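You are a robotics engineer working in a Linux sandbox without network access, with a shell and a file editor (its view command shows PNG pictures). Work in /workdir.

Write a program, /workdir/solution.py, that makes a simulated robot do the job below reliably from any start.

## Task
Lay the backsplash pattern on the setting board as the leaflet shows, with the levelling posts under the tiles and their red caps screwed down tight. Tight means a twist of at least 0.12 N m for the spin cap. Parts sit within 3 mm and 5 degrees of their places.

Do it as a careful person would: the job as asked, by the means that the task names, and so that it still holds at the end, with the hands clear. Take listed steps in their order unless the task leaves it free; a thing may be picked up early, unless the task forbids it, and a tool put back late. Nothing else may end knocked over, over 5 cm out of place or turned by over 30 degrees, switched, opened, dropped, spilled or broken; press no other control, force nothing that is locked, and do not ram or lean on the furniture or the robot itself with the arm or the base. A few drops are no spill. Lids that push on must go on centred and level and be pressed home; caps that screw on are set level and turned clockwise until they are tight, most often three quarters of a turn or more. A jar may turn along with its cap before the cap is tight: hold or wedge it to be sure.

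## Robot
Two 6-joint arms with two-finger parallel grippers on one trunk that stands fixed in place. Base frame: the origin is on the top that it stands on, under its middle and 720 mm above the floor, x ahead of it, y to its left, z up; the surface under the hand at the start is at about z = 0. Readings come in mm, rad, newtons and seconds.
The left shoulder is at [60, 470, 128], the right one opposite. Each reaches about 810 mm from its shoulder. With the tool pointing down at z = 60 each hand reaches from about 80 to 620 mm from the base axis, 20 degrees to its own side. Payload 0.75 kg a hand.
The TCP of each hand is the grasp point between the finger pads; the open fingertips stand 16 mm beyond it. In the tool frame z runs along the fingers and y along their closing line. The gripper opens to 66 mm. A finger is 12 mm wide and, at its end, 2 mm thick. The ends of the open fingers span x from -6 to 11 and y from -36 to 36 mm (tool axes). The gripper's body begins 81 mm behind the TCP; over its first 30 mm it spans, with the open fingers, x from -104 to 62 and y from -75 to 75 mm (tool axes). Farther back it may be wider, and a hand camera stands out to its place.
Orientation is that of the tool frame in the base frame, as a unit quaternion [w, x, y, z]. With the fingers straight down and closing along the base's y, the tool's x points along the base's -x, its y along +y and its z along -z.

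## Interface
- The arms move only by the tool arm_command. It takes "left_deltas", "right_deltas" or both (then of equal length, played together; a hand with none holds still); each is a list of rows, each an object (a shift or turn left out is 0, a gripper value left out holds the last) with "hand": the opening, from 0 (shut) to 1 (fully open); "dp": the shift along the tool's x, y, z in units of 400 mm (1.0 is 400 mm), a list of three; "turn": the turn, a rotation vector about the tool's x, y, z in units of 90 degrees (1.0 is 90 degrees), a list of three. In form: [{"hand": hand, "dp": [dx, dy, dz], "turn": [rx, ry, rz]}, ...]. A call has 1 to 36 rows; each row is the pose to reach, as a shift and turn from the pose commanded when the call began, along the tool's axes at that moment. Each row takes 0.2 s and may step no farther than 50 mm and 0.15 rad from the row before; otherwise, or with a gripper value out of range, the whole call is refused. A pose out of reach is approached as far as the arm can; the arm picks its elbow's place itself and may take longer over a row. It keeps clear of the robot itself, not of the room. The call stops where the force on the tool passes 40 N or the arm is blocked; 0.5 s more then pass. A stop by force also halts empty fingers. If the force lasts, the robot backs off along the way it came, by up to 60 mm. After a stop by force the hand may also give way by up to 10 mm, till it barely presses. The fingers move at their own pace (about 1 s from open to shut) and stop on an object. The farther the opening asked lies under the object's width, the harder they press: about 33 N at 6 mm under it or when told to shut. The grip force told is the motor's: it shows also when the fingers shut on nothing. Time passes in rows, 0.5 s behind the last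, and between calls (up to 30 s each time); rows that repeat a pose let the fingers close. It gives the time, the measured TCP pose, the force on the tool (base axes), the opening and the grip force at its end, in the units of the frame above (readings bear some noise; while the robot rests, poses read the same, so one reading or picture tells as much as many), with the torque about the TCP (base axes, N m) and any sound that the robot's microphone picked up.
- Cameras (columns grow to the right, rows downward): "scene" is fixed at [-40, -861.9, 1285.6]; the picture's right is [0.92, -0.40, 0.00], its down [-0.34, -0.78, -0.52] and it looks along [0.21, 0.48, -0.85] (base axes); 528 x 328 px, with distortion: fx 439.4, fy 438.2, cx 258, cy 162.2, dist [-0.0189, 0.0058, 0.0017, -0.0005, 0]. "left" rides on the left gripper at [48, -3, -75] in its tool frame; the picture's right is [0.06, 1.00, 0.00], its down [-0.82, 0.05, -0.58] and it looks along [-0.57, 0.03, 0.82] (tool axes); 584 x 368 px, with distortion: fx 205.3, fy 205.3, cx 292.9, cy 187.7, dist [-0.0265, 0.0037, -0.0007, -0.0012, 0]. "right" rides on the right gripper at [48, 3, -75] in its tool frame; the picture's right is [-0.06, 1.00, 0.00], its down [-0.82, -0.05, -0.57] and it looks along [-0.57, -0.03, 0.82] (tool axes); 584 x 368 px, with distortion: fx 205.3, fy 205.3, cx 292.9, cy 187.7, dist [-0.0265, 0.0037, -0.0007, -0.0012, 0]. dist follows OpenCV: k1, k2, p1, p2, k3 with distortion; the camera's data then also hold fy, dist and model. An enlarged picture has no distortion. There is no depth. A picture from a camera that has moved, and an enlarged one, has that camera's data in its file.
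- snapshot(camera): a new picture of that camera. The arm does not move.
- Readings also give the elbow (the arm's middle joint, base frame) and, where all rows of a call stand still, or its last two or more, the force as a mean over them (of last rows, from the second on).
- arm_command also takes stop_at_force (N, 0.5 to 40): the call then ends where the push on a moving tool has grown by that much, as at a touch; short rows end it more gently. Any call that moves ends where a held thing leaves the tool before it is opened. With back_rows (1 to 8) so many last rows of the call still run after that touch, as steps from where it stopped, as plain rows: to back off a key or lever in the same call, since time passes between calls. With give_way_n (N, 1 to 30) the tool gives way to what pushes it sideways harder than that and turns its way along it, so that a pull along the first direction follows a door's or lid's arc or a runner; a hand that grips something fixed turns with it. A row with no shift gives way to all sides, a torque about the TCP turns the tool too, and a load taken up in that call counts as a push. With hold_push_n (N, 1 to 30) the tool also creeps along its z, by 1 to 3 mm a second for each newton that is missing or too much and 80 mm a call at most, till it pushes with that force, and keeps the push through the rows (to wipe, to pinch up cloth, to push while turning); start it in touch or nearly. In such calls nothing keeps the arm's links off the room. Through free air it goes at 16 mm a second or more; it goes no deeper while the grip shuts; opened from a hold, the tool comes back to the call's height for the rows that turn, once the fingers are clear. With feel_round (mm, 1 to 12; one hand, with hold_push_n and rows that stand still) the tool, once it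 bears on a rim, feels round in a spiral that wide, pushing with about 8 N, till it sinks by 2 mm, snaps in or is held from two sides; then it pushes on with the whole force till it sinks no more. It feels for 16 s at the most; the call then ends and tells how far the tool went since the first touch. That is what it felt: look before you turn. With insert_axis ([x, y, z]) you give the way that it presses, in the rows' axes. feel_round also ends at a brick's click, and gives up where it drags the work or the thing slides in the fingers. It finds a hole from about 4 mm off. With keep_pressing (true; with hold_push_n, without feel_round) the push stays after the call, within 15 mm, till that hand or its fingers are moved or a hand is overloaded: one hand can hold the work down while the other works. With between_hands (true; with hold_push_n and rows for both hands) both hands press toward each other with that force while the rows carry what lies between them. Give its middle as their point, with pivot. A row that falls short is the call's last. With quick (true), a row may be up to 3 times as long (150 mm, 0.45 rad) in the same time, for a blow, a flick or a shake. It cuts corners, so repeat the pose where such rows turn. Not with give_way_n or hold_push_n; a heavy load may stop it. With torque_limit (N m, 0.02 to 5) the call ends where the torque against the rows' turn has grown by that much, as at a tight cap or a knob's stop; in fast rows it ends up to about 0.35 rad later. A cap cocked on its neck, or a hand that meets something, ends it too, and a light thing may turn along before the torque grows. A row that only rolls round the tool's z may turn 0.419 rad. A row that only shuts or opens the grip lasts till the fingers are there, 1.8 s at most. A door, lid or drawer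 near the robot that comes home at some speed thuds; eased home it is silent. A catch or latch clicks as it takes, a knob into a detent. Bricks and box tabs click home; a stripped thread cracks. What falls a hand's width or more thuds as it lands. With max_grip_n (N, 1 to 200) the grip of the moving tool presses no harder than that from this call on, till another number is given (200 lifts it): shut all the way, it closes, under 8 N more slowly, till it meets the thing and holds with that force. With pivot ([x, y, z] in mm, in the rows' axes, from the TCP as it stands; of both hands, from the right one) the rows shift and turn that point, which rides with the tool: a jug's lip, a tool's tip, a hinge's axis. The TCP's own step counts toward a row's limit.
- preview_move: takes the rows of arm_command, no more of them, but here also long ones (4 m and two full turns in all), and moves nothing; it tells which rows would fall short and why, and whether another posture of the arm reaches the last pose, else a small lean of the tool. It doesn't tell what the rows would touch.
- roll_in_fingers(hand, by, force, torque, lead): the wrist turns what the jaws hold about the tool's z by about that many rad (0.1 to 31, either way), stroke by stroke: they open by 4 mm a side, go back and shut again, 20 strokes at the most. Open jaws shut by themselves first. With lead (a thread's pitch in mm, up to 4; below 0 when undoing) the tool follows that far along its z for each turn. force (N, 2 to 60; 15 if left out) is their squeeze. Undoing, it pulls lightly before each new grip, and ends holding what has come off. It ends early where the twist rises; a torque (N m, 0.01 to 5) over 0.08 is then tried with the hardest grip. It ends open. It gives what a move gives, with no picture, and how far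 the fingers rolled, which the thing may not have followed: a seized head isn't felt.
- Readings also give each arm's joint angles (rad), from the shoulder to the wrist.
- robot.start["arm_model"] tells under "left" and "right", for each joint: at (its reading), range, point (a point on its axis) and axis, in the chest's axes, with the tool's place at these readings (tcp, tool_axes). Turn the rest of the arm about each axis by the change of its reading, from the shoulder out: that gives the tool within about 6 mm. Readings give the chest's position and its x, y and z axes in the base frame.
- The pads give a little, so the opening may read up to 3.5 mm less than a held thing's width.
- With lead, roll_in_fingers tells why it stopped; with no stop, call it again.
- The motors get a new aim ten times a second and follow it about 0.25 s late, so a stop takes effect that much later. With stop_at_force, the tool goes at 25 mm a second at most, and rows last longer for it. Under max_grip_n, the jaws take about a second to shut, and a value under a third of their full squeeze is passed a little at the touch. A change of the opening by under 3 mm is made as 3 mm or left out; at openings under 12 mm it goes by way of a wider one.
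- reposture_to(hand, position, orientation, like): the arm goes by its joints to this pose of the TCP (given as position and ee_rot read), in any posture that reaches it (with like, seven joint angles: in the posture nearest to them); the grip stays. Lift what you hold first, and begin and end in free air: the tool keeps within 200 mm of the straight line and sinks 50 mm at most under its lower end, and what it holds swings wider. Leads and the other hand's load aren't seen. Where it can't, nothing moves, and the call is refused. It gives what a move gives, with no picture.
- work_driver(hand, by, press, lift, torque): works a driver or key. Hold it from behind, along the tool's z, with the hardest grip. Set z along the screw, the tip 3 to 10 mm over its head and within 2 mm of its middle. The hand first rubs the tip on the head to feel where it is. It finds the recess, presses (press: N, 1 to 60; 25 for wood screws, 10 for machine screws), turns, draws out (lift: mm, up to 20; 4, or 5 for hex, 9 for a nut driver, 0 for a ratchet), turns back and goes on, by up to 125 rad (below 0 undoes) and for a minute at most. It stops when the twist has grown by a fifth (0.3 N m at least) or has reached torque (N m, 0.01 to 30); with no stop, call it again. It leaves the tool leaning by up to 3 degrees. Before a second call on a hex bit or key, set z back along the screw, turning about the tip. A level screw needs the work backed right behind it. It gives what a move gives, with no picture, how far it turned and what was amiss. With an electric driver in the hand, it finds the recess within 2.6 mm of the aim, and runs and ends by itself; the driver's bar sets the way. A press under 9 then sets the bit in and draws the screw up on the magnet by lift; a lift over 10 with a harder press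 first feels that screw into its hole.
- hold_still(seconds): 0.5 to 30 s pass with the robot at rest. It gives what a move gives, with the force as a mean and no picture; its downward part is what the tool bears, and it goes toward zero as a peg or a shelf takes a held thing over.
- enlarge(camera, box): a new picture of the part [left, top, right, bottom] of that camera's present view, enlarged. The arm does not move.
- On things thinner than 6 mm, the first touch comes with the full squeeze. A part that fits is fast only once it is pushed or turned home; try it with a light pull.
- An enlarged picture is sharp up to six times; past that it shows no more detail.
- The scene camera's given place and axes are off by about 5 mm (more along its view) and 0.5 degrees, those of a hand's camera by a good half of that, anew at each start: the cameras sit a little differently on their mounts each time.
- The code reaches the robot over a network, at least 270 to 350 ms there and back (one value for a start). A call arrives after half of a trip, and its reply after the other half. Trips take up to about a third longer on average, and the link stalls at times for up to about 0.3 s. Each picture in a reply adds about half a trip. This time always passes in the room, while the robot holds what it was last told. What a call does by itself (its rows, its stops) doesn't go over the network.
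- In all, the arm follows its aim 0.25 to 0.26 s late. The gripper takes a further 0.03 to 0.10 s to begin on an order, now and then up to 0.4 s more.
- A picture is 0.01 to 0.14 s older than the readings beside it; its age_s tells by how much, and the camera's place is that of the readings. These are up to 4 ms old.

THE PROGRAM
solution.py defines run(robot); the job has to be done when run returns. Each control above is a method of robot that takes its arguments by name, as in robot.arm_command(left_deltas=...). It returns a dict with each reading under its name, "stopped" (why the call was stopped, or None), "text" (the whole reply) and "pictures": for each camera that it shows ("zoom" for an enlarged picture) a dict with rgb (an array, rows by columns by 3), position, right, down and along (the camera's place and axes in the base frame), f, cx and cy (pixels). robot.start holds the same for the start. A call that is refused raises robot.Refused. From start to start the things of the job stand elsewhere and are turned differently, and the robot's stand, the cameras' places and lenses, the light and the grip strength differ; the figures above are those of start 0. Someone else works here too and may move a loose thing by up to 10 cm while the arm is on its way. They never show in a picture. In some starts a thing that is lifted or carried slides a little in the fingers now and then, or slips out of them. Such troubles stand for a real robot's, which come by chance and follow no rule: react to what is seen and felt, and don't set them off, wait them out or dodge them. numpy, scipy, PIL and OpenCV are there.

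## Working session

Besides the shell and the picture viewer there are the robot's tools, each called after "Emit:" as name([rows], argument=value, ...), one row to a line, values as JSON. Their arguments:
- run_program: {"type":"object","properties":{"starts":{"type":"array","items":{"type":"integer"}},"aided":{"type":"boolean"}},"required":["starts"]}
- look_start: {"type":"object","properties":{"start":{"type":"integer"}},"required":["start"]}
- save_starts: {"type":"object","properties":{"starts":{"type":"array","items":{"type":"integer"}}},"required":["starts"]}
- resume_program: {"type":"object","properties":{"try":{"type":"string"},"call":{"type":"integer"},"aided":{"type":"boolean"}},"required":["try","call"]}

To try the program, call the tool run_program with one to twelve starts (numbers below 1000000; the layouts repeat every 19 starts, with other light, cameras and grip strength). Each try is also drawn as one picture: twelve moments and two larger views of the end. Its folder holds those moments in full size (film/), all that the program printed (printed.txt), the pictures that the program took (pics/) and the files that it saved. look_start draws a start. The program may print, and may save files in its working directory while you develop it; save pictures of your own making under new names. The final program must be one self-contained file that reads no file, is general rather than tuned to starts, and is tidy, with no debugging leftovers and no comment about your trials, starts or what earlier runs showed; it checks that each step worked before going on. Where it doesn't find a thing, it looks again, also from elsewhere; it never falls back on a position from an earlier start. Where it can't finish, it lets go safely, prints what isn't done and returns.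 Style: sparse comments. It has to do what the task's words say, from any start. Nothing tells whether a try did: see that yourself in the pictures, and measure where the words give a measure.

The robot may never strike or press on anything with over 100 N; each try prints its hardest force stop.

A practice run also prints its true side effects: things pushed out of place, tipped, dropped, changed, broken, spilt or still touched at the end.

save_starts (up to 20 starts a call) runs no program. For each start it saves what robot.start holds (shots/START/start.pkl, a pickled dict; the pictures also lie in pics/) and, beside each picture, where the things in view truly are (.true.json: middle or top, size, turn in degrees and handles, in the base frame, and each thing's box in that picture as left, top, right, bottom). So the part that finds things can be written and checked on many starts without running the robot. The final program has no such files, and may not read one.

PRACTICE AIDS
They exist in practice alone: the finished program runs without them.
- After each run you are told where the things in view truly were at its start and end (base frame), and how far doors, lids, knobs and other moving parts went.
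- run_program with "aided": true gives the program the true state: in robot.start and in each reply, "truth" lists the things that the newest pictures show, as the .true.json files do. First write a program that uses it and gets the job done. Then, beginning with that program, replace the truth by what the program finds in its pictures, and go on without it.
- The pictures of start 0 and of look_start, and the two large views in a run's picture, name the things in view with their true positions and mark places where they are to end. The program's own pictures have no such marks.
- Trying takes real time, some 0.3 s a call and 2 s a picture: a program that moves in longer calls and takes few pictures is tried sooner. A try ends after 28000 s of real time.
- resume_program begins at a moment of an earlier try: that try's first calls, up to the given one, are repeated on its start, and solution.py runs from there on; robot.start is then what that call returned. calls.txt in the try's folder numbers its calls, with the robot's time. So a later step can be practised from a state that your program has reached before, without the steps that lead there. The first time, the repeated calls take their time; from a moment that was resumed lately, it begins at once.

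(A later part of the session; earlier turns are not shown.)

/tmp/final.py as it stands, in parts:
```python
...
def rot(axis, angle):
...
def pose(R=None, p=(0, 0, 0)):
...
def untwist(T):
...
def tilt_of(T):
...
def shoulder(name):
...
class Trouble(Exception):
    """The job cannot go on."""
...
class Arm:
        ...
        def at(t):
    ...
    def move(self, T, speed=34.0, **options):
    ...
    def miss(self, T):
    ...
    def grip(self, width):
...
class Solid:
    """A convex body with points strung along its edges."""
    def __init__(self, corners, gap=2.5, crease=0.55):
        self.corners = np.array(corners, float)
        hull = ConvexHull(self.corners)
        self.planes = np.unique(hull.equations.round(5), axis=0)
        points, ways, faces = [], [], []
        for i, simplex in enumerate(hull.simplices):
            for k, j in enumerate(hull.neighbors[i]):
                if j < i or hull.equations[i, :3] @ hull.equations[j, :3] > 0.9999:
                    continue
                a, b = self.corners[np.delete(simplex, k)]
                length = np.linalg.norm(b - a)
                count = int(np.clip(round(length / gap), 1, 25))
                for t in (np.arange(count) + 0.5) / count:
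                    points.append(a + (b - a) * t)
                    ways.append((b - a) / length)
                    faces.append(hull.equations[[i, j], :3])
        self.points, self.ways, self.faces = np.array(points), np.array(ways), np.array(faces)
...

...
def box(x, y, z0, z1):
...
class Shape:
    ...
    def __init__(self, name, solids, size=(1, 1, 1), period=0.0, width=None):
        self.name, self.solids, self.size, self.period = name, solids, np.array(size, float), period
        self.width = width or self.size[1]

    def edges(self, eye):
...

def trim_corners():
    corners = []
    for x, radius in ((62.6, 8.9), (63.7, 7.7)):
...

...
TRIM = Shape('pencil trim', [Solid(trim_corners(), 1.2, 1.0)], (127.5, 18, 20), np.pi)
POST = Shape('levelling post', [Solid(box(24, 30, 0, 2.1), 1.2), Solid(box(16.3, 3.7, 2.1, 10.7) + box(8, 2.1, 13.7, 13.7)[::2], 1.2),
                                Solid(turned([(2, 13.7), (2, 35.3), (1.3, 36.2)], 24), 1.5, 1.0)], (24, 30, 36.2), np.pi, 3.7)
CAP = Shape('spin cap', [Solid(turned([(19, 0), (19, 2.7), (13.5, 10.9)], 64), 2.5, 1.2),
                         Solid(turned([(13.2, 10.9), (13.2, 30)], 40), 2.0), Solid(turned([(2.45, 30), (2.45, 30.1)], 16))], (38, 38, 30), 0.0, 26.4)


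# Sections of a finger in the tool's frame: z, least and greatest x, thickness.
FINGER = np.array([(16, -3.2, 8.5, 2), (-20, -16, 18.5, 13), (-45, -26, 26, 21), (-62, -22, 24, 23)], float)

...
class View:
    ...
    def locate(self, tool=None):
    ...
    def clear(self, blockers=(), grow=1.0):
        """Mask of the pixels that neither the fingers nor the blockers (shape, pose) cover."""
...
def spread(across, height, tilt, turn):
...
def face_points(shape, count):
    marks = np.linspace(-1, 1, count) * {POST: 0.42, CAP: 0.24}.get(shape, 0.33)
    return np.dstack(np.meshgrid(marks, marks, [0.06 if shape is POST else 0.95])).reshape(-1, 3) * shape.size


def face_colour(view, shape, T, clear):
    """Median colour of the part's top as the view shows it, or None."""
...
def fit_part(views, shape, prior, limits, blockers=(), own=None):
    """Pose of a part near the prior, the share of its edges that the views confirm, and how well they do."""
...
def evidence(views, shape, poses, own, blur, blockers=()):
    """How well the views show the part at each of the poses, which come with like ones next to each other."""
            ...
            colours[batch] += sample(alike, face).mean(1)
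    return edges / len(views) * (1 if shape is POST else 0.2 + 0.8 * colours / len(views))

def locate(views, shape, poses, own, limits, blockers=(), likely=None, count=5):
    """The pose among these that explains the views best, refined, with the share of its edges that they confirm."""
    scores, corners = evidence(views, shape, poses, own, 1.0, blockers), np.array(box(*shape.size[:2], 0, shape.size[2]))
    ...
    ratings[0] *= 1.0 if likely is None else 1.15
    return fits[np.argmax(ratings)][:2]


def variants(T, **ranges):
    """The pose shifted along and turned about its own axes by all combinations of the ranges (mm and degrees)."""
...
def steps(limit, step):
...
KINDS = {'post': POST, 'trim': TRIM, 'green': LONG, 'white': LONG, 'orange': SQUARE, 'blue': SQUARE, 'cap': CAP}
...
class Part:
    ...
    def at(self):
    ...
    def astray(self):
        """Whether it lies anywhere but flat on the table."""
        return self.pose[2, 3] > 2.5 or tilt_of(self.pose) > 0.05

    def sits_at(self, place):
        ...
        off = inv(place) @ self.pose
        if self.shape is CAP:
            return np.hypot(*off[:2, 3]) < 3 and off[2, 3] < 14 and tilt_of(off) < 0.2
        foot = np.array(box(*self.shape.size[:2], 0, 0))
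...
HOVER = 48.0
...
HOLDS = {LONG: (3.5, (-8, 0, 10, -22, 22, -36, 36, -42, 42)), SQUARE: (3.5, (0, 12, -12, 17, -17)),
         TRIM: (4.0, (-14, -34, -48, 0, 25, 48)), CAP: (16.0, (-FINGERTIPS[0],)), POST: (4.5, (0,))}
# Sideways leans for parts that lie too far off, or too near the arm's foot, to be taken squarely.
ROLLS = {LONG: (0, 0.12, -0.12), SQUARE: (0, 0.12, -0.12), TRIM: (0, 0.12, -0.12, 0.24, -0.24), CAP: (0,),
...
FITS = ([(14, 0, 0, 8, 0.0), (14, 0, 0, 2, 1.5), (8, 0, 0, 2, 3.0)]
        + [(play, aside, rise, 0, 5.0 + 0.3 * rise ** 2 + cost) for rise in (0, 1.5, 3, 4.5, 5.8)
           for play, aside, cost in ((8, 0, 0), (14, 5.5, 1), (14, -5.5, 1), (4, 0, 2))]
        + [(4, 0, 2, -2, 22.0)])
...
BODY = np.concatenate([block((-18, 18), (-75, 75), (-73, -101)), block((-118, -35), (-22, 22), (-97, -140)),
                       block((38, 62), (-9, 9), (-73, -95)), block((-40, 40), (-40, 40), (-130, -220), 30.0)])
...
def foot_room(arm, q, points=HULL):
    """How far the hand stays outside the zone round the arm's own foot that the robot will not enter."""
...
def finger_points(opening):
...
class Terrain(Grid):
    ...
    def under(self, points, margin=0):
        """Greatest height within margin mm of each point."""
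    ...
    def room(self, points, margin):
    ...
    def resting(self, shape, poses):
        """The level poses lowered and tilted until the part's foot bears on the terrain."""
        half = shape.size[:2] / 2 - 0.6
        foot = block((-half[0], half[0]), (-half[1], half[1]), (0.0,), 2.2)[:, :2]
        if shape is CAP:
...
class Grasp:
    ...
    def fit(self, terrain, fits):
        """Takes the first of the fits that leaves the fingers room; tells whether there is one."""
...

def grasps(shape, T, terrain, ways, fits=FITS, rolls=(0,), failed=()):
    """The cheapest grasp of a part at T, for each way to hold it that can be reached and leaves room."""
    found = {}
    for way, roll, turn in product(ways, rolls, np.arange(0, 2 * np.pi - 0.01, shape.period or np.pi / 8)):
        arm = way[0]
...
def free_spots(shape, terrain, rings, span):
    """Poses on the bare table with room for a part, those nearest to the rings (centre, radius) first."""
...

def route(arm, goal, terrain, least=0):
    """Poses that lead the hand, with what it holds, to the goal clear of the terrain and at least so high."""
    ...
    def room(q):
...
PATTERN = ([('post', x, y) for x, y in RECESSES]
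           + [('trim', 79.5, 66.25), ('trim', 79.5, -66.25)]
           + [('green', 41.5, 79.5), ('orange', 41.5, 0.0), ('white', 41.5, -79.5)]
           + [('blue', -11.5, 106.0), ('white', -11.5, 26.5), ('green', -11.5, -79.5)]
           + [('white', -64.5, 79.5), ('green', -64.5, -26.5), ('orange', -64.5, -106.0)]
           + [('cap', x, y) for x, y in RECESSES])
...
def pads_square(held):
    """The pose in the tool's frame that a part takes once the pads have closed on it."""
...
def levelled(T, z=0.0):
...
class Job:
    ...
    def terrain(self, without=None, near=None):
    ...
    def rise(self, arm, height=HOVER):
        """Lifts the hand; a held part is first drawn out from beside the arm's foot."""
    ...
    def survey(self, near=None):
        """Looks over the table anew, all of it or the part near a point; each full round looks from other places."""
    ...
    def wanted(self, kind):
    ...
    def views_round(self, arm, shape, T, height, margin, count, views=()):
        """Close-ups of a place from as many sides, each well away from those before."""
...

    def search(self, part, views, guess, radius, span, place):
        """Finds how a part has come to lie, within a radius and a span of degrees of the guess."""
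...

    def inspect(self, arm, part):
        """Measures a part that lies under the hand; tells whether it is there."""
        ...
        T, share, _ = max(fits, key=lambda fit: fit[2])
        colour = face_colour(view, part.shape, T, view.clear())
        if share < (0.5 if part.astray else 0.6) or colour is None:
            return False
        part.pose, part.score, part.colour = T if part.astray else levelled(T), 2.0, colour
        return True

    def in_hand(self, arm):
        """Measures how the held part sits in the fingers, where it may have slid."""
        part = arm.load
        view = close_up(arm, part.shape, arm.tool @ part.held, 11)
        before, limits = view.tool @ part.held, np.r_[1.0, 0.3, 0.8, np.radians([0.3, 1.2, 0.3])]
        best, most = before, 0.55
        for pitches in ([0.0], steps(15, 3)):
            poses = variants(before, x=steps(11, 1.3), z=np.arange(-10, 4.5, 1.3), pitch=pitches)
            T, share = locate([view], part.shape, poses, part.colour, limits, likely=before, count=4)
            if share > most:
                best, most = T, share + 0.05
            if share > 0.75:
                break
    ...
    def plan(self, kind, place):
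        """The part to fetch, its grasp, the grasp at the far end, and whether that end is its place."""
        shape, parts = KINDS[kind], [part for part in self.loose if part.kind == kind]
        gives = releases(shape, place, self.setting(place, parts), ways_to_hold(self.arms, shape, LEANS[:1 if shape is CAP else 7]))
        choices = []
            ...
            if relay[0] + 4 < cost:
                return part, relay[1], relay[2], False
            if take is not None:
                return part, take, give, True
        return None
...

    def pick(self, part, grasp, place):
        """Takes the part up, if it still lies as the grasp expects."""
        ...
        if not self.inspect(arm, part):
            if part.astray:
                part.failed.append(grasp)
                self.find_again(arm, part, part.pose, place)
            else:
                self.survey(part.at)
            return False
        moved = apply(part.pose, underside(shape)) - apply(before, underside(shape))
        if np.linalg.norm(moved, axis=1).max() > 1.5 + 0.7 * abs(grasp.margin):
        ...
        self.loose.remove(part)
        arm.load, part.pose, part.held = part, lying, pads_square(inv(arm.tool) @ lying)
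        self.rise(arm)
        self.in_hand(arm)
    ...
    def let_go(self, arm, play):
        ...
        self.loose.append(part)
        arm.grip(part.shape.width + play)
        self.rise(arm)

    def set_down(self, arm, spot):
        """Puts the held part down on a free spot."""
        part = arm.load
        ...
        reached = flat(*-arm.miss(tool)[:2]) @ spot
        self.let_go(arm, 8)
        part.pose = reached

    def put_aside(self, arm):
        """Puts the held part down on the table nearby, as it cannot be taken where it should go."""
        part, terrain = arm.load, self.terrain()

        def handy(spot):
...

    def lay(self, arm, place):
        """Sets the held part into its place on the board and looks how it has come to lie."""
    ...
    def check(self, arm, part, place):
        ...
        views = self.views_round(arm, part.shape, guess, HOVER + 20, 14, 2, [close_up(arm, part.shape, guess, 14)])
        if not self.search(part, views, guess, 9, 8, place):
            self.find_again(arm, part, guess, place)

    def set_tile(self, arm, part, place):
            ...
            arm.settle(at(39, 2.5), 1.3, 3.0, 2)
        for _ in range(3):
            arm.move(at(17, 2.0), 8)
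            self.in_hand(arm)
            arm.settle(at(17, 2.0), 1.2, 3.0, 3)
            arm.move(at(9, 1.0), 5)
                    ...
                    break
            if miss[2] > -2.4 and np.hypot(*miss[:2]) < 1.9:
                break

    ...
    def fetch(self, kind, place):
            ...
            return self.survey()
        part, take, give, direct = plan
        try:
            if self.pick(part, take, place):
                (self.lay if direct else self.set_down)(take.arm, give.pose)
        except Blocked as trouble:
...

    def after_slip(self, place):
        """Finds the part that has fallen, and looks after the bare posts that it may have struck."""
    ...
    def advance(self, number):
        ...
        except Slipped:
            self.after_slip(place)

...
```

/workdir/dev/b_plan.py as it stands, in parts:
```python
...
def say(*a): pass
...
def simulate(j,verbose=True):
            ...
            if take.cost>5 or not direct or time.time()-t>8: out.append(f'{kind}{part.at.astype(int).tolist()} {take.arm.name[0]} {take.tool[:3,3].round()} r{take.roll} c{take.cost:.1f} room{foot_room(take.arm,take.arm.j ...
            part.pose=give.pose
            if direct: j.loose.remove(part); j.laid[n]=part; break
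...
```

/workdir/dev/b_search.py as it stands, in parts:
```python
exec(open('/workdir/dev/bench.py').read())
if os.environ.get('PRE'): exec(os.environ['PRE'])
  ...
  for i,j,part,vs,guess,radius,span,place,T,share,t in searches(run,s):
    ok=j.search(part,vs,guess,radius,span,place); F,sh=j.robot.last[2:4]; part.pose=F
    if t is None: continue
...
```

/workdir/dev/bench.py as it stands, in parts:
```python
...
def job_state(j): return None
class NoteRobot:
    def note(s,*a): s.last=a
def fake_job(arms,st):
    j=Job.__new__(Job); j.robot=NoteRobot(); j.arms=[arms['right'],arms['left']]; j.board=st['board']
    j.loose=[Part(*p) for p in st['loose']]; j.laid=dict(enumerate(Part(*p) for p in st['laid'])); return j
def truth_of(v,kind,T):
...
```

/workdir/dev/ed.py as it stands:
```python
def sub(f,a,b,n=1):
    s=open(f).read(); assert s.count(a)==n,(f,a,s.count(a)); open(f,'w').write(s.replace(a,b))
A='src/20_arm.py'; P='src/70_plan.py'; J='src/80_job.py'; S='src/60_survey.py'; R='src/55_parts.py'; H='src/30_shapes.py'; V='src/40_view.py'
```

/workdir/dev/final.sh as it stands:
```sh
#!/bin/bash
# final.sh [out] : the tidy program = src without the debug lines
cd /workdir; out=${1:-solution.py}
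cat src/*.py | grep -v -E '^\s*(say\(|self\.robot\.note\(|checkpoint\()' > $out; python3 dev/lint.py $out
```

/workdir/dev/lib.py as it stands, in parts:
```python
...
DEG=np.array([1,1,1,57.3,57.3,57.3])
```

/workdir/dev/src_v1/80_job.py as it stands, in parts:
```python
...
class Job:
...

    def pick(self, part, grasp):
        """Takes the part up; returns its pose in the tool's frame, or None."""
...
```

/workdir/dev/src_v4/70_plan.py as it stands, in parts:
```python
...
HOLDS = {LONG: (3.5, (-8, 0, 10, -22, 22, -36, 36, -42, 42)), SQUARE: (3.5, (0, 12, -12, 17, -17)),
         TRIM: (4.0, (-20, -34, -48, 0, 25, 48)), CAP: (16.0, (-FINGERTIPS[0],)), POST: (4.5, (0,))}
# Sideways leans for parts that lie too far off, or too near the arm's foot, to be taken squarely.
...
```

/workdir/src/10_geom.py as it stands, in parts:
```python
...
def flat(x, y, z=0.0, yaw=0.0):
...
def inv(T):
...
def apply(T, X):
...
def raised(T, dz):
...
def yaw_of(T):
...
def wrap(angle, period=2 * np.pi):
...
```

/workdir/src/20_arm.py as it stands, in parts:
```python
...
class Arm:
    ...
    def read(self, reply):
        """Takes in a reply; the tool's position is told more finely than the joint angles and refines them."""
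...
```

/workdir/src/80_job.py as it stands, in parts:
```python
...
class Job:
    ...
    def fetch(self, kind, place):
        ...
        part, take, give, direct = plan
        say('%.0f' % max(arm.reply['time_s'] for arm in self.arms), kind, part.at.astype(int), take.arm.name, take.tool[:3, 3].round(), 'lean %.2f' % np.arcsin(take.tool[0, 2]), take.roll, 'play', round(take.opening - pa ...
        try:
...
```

```bash
cd /workdir && cat > /tmp/a.py <<'E'
__name__='x'; exec(open('/workdir/dev/b_roll.py').read())
out=[]
for name,i,j,part,vs,guess,radius,span,place,T,share,t in cases:
    if t is None: continue
    kind='roll' if t['tilt']>6 else 'end' if t['centre'][2]>32.6 else 'good'
    if t['tilt']>30: kind='side'
    up=variants(guess,x=steps(3,1.5),y=steps(1.5,.75),yaw=steps(.6,.6))
    ro=np.concatenate([variants(raised(guess,2.3),x=steps(3,1.5),y=-s*np.arange(-4.5,1.6,1.0)*-1,roll=[-s*15.],yaw=steps(1.2,.6)) for s in (1,-1)])
    ro=np.concatenate([variants(raised(guess,2.3),x=steps(3,1.5),y=s*np.arange(1,6.1,1.0),roll=[s*15.],yaw=steps(1.2,.6)) for s in (1,-1)])
    r=[]
    for P,lim in ((up,spread(1,.3,.4,1.2)),(ro,spread(1,.5,1,1.2))):
        F,sh=locate(vs,TRIM,P,part.colour,lim,count=3); q=fit_part(vs,TRIM,F,lim*.3,(),part.colour)[2]
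        r+=[sh,q*evidence(vs,TRIM,F[None],part.colour,.6)[0],(inv(guess)@F)[2,3]]
    off=inv(guess)@T; foot=np.array(box(127.5,18,0,0)); g=apply(off@flat(0,0,0,wrap(yaw_of(off),np.pi)-yaw_of(off)),foot)-foot
    out.append((name,i,kind,share,g[:,2].mean(),g[:,2].max(),np.abs(g[:,:2]).max(),*r))
pickle.dump(out,open('/tmp/rollout.pkl','wb'))
for kind in ('good','roll','end','side'):
    v=np.array([o[3:] for o in out if o[2]==kind]); 
    if not len(v): continue
    print(kind,len(v)); pc=[0,3,10,50,90,97,100]
    for n,c in (('share',v[:,0]),('mean',v[:,1]),('max',v[:,2]),('xy',v[:,3]),('upshare',v[:,4]),('upz',v[:,6]),('ratio',v[:,8]/v[:,5])): print('  ',n,np.percentile(c,pc))
E
time python3 /tmp/a.py
```

```text
good 99
   share [0.67 0.75 0.79 0.9  0.98 0.99 1.  ]
   mean [-0.59 -0.23 -0.13  0.27  0.67  0.82  1.84]
   max [-0.01  0.    0.23  0.51  2.48  2.95  4.4 ]
   xy [0.1  0.26 0.36 0.64 1.4  1.85 2.33]
   upshare [0.62 0.72 0.78 0.89 0.97 0.99 1.  ]
   upz [-0.18 -0.11 -0.06  0.11  0.25  0.32  0.34]
   ratio [0.64 0.67 0.74 0.87 1.04 1.07 1.18]
roll 39
   share [0.53 0.54 0.58 0.67 0.82 0.85 0.91]
   mean [0.22 0.67 1.   2.51 3.43 3.98 4.14]
   max [1.25 1.28 1.51 3.06 5.5  6.21 7.22]
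   xy [0.63 0.8  1.14 2.12 4.9  5.69 6.11]
   upshare [0.44 0.46 0.48 0.55 0.64 0.66 0.67]
   upz [0.   0.02 0.03 0.13 0.21 0.23 0.29]
   ratio [1.2  1.3  1.51 1.94 2.25 2.54 2.58]
end 8
   share [0.63 0.65 0.69 0.83 0.9  0.94 0.96]
   mean [-0.26  0.14  1.06  2.21  2.79  3.12  3.25]
   max [0.09 0.9  2.8  4.7  5.59 5.84 5.95]
   xy [ 2.19  2.23  2.34  3.16  6.8  10.03 11.41]
   upshare [0.53 0.55 0.59 0.73 0.8  0.81 0.82]
   upz [-0.03 -0.03 -0.02  0.04  0.07  0.08  0.08]
   ratio [0.81 0.84 0.91 1.04 1.24 1.27 1.29]
real	3m6.556s
user	4m45.738s
sys	0m21.523s
```

```bash
cd /workdir && cp -r src dev/src_v5
python3 - <<'E'
exec(open('dev/ed.py').read())
sub(H,"        self.corners = np.array(corners, float)\n","        self.corners, self.style = np.array(corners, float), (gap, crease)\n")
sub(H,"        self.width = width or self.size[1]\n","        self.width, self.upright, self.lie = width or self.size[1], self, np.eye(4)\n")
sub(H,"""def trim_corners():""",'''class Fallen(Shape):
    """A part that has tipped over by an angle about the x or y axis. Turning it back by RIGHTING lets it drop onto its foot."""

    def __init__(self, upright, axis, angle, width, yaw=0.0):
        R = rot(axis, angle) @ rot(2, yaw)
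        corners = np.concatenate([solid.corners for solid in upright.solids]) @ R.T
        lie = pose(R, -corners.min(0) - np.ptp(corners, axis=0) * (0.5, 0.5, 0))
        solids = [Solid(apply(lie, solid.corners), *solid.style) for solid in upright.solids]
        super().__init__('fallen ' + upright.name, solids, np.ptp(corners, axis=0), 2 * np.pi, width)
        self.upright, self.lie, self.axis = upright, lie, axis
        tipped = pose(rot(axis, -RIGHTING))
        self.tipped = raised(tipped, -apply(tipped @ lie, corners @ R)[:, 2].min())


def trim_corners():''')
sub(H,"""(38, 38, 30), 0.0, 26.4)

""","""(38, 38, 30), 0.0, 26.4)
RIGHTING = 1.14
FALLEN = (Fallen(TRIM, 0, np.pi / 2, 20.0), Fallen(POST, 1, 1.87, 4.0), Fallen(POST, 1, 1.95, 4.0, np.pi / 2),
          Fallen(CAP, 1, 1.78, 26.4), Fallen(CAP, 1, np.pi, 38.0))
""")
sub(R,"""    marks = np.linspace(-1, 1, count) * {POST: 0.42, CAP: 0.24}.get(shape, 0.33)
    return np.dstack(np.meshgrid(marks, marks, [0.06 if shape is POST else 0.95])).reshape(-1, 3) * shape.size
""","""    marks = np.linspace(-1, 1, count) * {POST: 0.42, CAP: 0.24}.get(shape.upright, 0.33)
    height = 0.06 if shape.upright is POST else 0.55 if shape in FALLEN else 0.95
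    return apply(shape.lie, np.dstack(np.meshgrid(marks, marks, [height])).reshape(-1, 3) * shape.upright.size)
""")
sub(R,"(1 if shape is POST else 0.2","(1 if shape.upright is POST else 0.2")
sub(R,'''refined, with the share of its edges that they confirm."""''','''refined, with the share of its edges that they confirm and its rating."""''')
sub(R,"    return fits[np.argmax(ratings)][:2]\n","    return *fits[np.argmax(ratings)][:2], max(ratings)\n")
sub(S,"""        \"\"\"Whether it lies anywhere but flat on the table.\"\"\"
        return self.pose""","""        \"\"\"Whether it lies otherwise than on its foot on the table.\"\"\"
        return self.shape in FALLEN or self.pose""")
sub(S,"""        if self.shape is CAP:
            return np.hypot""","""        if self.shape in FALLEN:
            return False
        if self.shape is CAP:
            return np.hypot""")
sub(P,"TRIM: (4.0, (-14, -34","TRIM: (4.0, (-20, -34")
sub(P,"""# Sideways leans""","""HOLDS.update(zip(FALLEN, ((6.0, (0,)), (2.0, (4.5,)), (2.0, (5.5,)), (8.0, (6.5,)), (20.0, (0,)))))
# Sideways leans""")
sub(P,"""def grasps(shape, T, terrain, ways, fits=FITS, rolls=(0,), failed=()):""","""def grasps(shape, T, terrain, ways, fits=FITS, rolls=(0,), failed=(), turns=None):""")
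sub(P,"product(ways, rolls, np.arange(","product(ways, rolls, turns or np.arange(")
sub(P,"""def route(arm""",'''def handy_spots(arm, shape, held, terrain, attitude=np.eye(4)):
    """Poses on the bare table, near the hand, in which the arm can let go of a part that it holds so."""
    for spot in free_spots(shape, terrain, [(shoulder(arm.name), 380), (arm.tool[:3, 3], 0)], 2 * np.pi):
        tool = spot @ attitude @ inv(held)
        joints = (arm.joints(raised(tool, height), 0.45) for height in (0, HOVER))
        if (all(q is not None and foot_room(arm, q) > 20 for q in joints) and terrain.room(apply(tool, BODY), 8) > 6
                and terrain.room(apply(raised(tool, 9), finger_points(shape.width + 20)), 8) > 0):
            yield spot @ attitude


def righting(arms, part, near, terrain):
    """A slanting grasp of a fallen part and the pose to tip it into. Where it can only be taken squarely, it is laid in the open."""
    shape, takes = part.shape, []
    for slant, side in product((0.26, 0) if shape.axis == 0 else (0.6, 0.45, 0.3, 0), (1, -1)):
        roll, lean = np.eye(2)[shape.axis] * side * slant
        ways = [(arm, side * HOLDS[shape][1][0], -lean) for arm in arms]
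        for take in grasps(shape, part.pose, near, ways, FITS, [roll], part.failed, [np.pi * (side < 0)]).values():
            take.pose, take.tool = part.pose, inv(part.pose) @ take.pose @ take.tool
            takes.append((take.cost - 25 * slant + 15 * (slant == 0), take, shape.tipped if slant else np.eye(4)))
    for _, take, attitude in sorted(takes, key=lambda found: found[0]):
        for spot in handy_spots(take.arm, shape, inv(take.tool), terrain, attitude):
            return part, take, spot, False
    return None


def route(arm''')
sub(P,"""        half = shape.size[:2] / 2 - 0.6
""","""        if len(poses) > 10000:
            return np.concatenate([self.resting(shape, some) for some in np.array_split(poses, len(poses) // 10000 + 1)])
        half = shape.size[:2] / 2 - 0.6
""")

s=open(J).read()
i=s.index("    def search(self"); k=s.index("    def inspect(self")
s=s[:i]+'''    def likely_poses(self, part, shape, guess, radius, span):
        """The ways in which a part may lie, within a radius and a span of degrees of the guess."""
        step = 1.5 if radius < 20 else 2.5
        turns = steps(np.degrees(shape.period) / 2, np.degrees(2.6 * step / np.hypot(*shape.size[:2])))
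        poses = variants(levelled(guess), x=steps(radius, step), y=steps(radius, step), yaw=turns[np.abs(wrap(turns, 180)) <= span])
        poses = [self.terrain(part, guess[:2, 3]).resting(shape, poses)]
        for place in [self.place(number) for number in self.undone if KINDS[PATTERN[number][0]] is shape]:
            near = np.linalg.norm(place[:2, 3] - guess[:2, 3]) < radius
            if near and shape is CAP:
                poses.append(variants(flat(*place[:3, 3], yaw_of(guess)), x=steps(2, 2), y=steps(2, 2), z=np.arange(0, 14, 1.5)))
            if near and shape is TRIM:  # With one edge on a rib, it rolls farther than its outline suggests.
                poses[0] = poses[0][np.abs(poses[0][:, 2, 1]) < 0.08] if radius < 20 else poses[0]
                poses += [variants(raised(place, 2.3), x=steps(3, 1.5), y=side * np.arange(1, 7), roll=[side * 15], yaw=steps(1.2, 0.6))
                          for side in (-1, 1)]
        return np.concatenate(poses)

    def search(self, part, views, guess, radius, span):
        """Finds how a part has come to lie; in a wide search it may also have fallen over."""
        upright, found = KINDS[part.kind], []
        for shape in [upright] + [shape for shape in FALLEN if shape.upright is upright and radius > 20] if views else ():
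            poses = self.likely_poses(part, shape, guess, radius, span)
            limits = spread(1.0, 0.8, 1.2, 1.2 if shape.period else 0.1)
            T, share, rating = locate(views, shape, poses, part.colour, limits, likely=guess if radius < 20 else None)
            found.append((rating * (1.1 if shape is upright else 1.0), shape, T, share))
        _, shape, T, share = max(found, key=lambda fit: fit[0], default=(0, upright, guess, 0.0))
        say('  search', radius, len(views), 'share %.2f' % share, untwist(inv(guess) @ T) * DEG, 'z %.1f' % T[2, 3], *([shape.name, [('%.3f/%.2f' % (f[0], f[3])) for f in found]] if radius > 20 else []))
        self.robot.note('search', part.kind, T, share, guess, radius, span, len(views), part.colour, job_state(self), FALLEN.index(shape) if shape in FALLEN else -1)
        if share < (0.68 if shape is TRIM and radius < 20 else 0.55):
            return False
        part.shape, part.pose, part.score = shape, T if T[2, 3] > 2.5 or tilt_of(T) > 0.05 else levelled(T), 2.0
        return True

    def find_again(self, arm, part, guess):
        """Finds a part that has fallen or been pushed away, and counts it among the loose ones."""
        if part in self.loose:
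            self.loose.remove(part)
        for height, radius, span in ((85, 55, 30 if part.shape.size[0] > 60 else 90), (135, 90, 90)):
            guess = levelled(guess, self.terrain().under(guess[:3, 3]))
            if self.search(part, self.views_round(arm, part.shape, guess, height, radius, 3), guess, radius, span):
                self.loose.append(part)
                return
        self.survey()
        if sum(other.kind == part.kind for other in self.loose) < self.wanted(part.kind):
            raise Trouble('a %s was lost' % KINDS[part.kind].name)

'''+s[k:]
open(J,'w').write(s)
sub(J,"""        colour = face_colour(view, part.shape, T, view.clear())
        if share < (0.5 if part.astray else 0.6) or colour is None:
            return False
        part.pose, part.score, part.colour = T if part.astray else levelled(T), 2.0, colour
        return True
""","""        colour = face_colour(view, part.shape, T, view.clear())
        there = share >= (0.5 if part.astray else 0.6) and colour is not None
        if there or part.colour is None:
            part.colour = colour
        if there:
            part.pose, part.score = T if part.astray else levelled(T), 2.0
        return there

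    def look_again(self, arm, part):
        \"\"\"Finds a part that does not lie as expected: it may have been moved, or have fallen over.\"\"\"
        if not part.astray:
            self.survey(part.at)
            same = [other for other in self.loose if other.kind == part.kind and np.linalg.norm(other.at - part.at) < 6]
            if not same or part.colour is None:
                return
            self.loose.remove(same[0])
        self.find_again(arm, part, part.pose)
""")
sub(J,'''    def in_hand(self, arm):
        """Measures how the held part sits in the fingers, where it may have slid."""
        part = arm.load
''','''    def in_hand(self, arm, stalled=False):
        """Measures how the held part sits in the fingers, where it may have slid. A trim's gloss misleads, so it goes by feel first."""
        part = arm.load
        if part.shape in FALLEN or (part.shape is TRIM and not stalled):
            return
''')
sub(J,"x=steps(11, 1.3), z=np","x=steps(0 if part.shape is TRIM else 4, 1.3), z=np")
sub(J,"            T, share = locate([view]","            T, share, _ = locate([view]")
sub(J,"""        \"\"\"The part to fetch, its grasp, the grasp at the far end, and whether that end is its place.\"\"\"
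        shape, parts = KINDS[kind], [part for part in self.loose if part.kind == kind]
""","""        \"\"\"The part to fetch, its grasp, the pose to bring it to, and whether that is its place.\"\"\"
        shape, parts = KINDS[kind], [part for part in self.loose if part.kind == kind]
        for part in parts:
            if part.shape in FALLEN:
                return righting(self.arms, part, self.terrain(part, part.at), self.terrain(part))
""")
sub(J,"return part, relay[1], relay[2], False","return part, relay[1], relay[2].pose, False")
sub(J,"return part, take, give, True","return part, take, give.pose, True")
sub(J,"def pick(self, part, grasp, place):","def pick(self, part, grasp):")
sub(J,"""            if part.astray:
                part.failed.append(grasp)
                self.find_again(arm, part, part.pose, place)
            else:
                self.survey(part.at)
            return False
""","""            part.failed.append(grasp)
            self.look_again(arm, part)
            return False
""")
sub(J,"""        arm.load, part.pose, part.held = part, lying, pads_square(inv(arm.tool) @ lying)
""","""        held = inv(arm.tool) @ lying
        arm.load, part.pose, part.held = part, lying, held if shape in FALLEN else pads_square(held)
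""")
sub(J,"""        arm.grip(part.shape.width + play)
        self.rise(arm)
""","""        arm.grip(part.shape.width + play)
        if part.shape in FALLEN:
            arm.move(arm.tool @ flat(0, 0, -12), 3)
        self.rise(arm)
""")
sub(J,"""        self.let_go(arm, 8)
        part.pose = reached
""","""        self.let_go(arm, 18 if part.shape in FALLEN else 8)
        part.pose = reached
        if part.shape in FALLEN:
            self.find_again(arm, part, reached)
""")
s=open(J).read()
i=s.index("        part, terrain = arm.load, self.terrain()\n"); k=s.index("    def lay(self")
s=s[:i]+'''        part = arm.load
        for spot in islice(handy_spots(arm, part.shape, part.held, self.terrain()), 0, 40, 10):
            with suppress(Blocked):
                self.set_down(arm, spot)
            if not arm.load:
                return
        raise Trouble('no room was found to put a %s down' % part.shape.name)

'''+s[k:]
open(J,'w').write(s)
sub(J,"""        if not self.search(part, views, guess, 9, 8, place):
            self.find_again(arm, part, guess, place)""","""        if not self.search(part, views, guess, 9, 8):
            self.find_again(arm, part, guess)""")
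sub(J,"""        for _ in range(3):
            arm.move(at(17, 2.0), 8)
            self.in_hand(arm)
""","""        for attempt in range(3):
            arm.move(at(17, 2.0), 8)
            self.in_hand(arm, attempt > 0 and miss[2] < 0)
""")
sub(J,"        part, take, give, direct = plan","        part, take, goal, direct = plan")
sub(J,"'to', give.pose[:2, 3]","'to', goal[:2, 3]")
sub(J,"""            if self.pick(part, take, place):
                (self.lay if direct else self.set_down)(take.arm, give.pose)""","""            if self.pick(part, take):
                (self.lay if direct else self.set_down)(take.arm, goal)""")
sub(J,"def after_slip(self, place):","def after_slip(self):")
sub(J,"        self.find_again(arm, part, guess, place)\n        for number","        self.find_again(arm, part, guess)\n        for number")
sub(J,"self.after_slip(place)","self.after_slip()")
sub(J,"self.in_hand(arm, attempt > 0 and miss[2] < 0)","self.in_hand(arm, stalled)")
sub(J,"""        for attempt in range(3):
            arm.move(at(17""","""        stalled = False
        for _ in range(3):
            arm.move(at(17""")
sub(J,"""            if miss[2] > -2.4 and np.hypot(*miss[:2]) < 1.9:
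""","""            stalled = miss[2] < -2.4
            if not stalled and np.hypot(*miss[:2]) < 1.9:
""")
sub('dev/b_plan.py',"part.pose=give.pose","part.pose=give")
sub('dev/b_search.py',"guess,radius,span,place);","guess,radius,span);")
sub('dev/bench.py',"j.laid=dict(enumerate(Part(*p) for p in st['laid']))","j.laid=dict(zip(st.get('numbers',range(17)),(Part(*p) for p in st['laid'])))")
E
dev/final.sh /tmp/final.py | grep -v "unused local"; cat > /tmp/a.py <<'E'
exec(open('/workdir/dev/lib.py').read())
for f in FALLEN:
    U=f.tipped@f.lie
    print(f.name,f.size,'grip',apply(inv(f.lie),[HOLDS[f][1][0],0,HOLDS[f][0]]),'axis at',apply(f.lie,[[0,0,0],[0,0,21],[0,0,35.3]]).round(1).tolist(),'tipped tilt %.0f'%np.degrees(tilt_of(U)),'lows',[round(s.corners[:,2].min(),2) for s in f.solids])
E
python3 /tmp/a.py
```

```text
unused globals {'run'}
attrs never read set()
attrs never set set()
fallen pencil trim [127.4  19.9  17.8] grip [ 0.   -2.9   9.95] axis at [[0.0, 10.0, 8.9], [0.0, -11.0, 8.9], [0.0, -25.3, 8.9]] tipped tilt 25 lows [np.float64(0.0)]
fallen levelling post [38.51 30.   23.78] grip [ 3.9   0.   22.36] axis at [[-15.7, 0.0, 12.3], [4.3, 0.0, 6.1], [18.0, 0.0, 1.9]] tipped tilt 42 lows [np.float64(0.23), np.float64(1.37), np.float64(0.0)]
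fallen levelling post [39.66 24.   28.86] grip [ 0.   -4.69 23.16] axis at [[-14.3, 0.0, 14.9], [5.2, 0.0, 7.2], [18.5, 0.0, 1.9]] tipped tilt 46 lows [np.float64(0.21), np.float64(8.88), np.float64(0.0)]
fallen spin cap [36.03 38.   37.73] grip [ 6.63  0.   22.44] axis at [[-14.1, 0.0, 19.1], [6.5, 0.0, 14.8], [20.5, 0.0, 11.8]] tipped tilt 37 lows [np.float64(0.0), np.float64(0.0), np.float64(10.5)]
fallen spin cap [38.  38.  30.1] grip [ 0.   0.  10.1] axis at [[0.0, 0.0, 30.1], [0.0, 0.0, 9.1], [0.0, 0.0, -5.2]] tipped tilt 115 lows [np.float64(19.2), np.float64(0.1), np.float64(0.0)]
```

```bash
cd /workdir && ls && ls dev src && wc -l src/*.py
```

```text
dev
pics
runs
shots
solution.py
src
start0
dev:
ana1.py
ana2.py
ana3.py
ana4.py
ana5.py
ana6.py
b_hand.py
b_plan.py
b_roll.py
b_search.py
b_survey.py
b_trim.py
base.py
bench.py
calib007.pkl
caps.py
draw.py
e1.py
ed.py
final.sh
hand_truth.py
ik0.py
j1.py
kin0.py
last_full.py
lib.py
lint.py
mk.sh
mont.py
odd.py
p10.py
p11.py
p2.py
p3.py
p4.py
p5.py
p6.py
p7.py
p8.py
p9.py
rec.py
recal.py
show_hand.py
show_note.py
src_v1
src_v2
src_v3
src_v4
src_v5
stiff.py
trace.py
track.py
vis0.py
worlds

src:
10_geom.py
20_arm.py
30_shapes.py
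40_view.py
45_board.py
50_calib.py
55_parts.py
60_survey.py
70_plan.py
75_pattern.py
80_job.py
90_run.py
   75 src/10_geom.py
  228 src/20_arm.py
  114 src/30_shapes.py
  167 src/40_view.py
   95 src/45_board.py
   56 src/50_calib.py
  106 src/55_parts.py
  197 src/60_survey.py
  244 src/70_plan.py
   29 src/75_pattern.py
  569 src/80_job.py
   13 src/90_run.py
 1893 total
```

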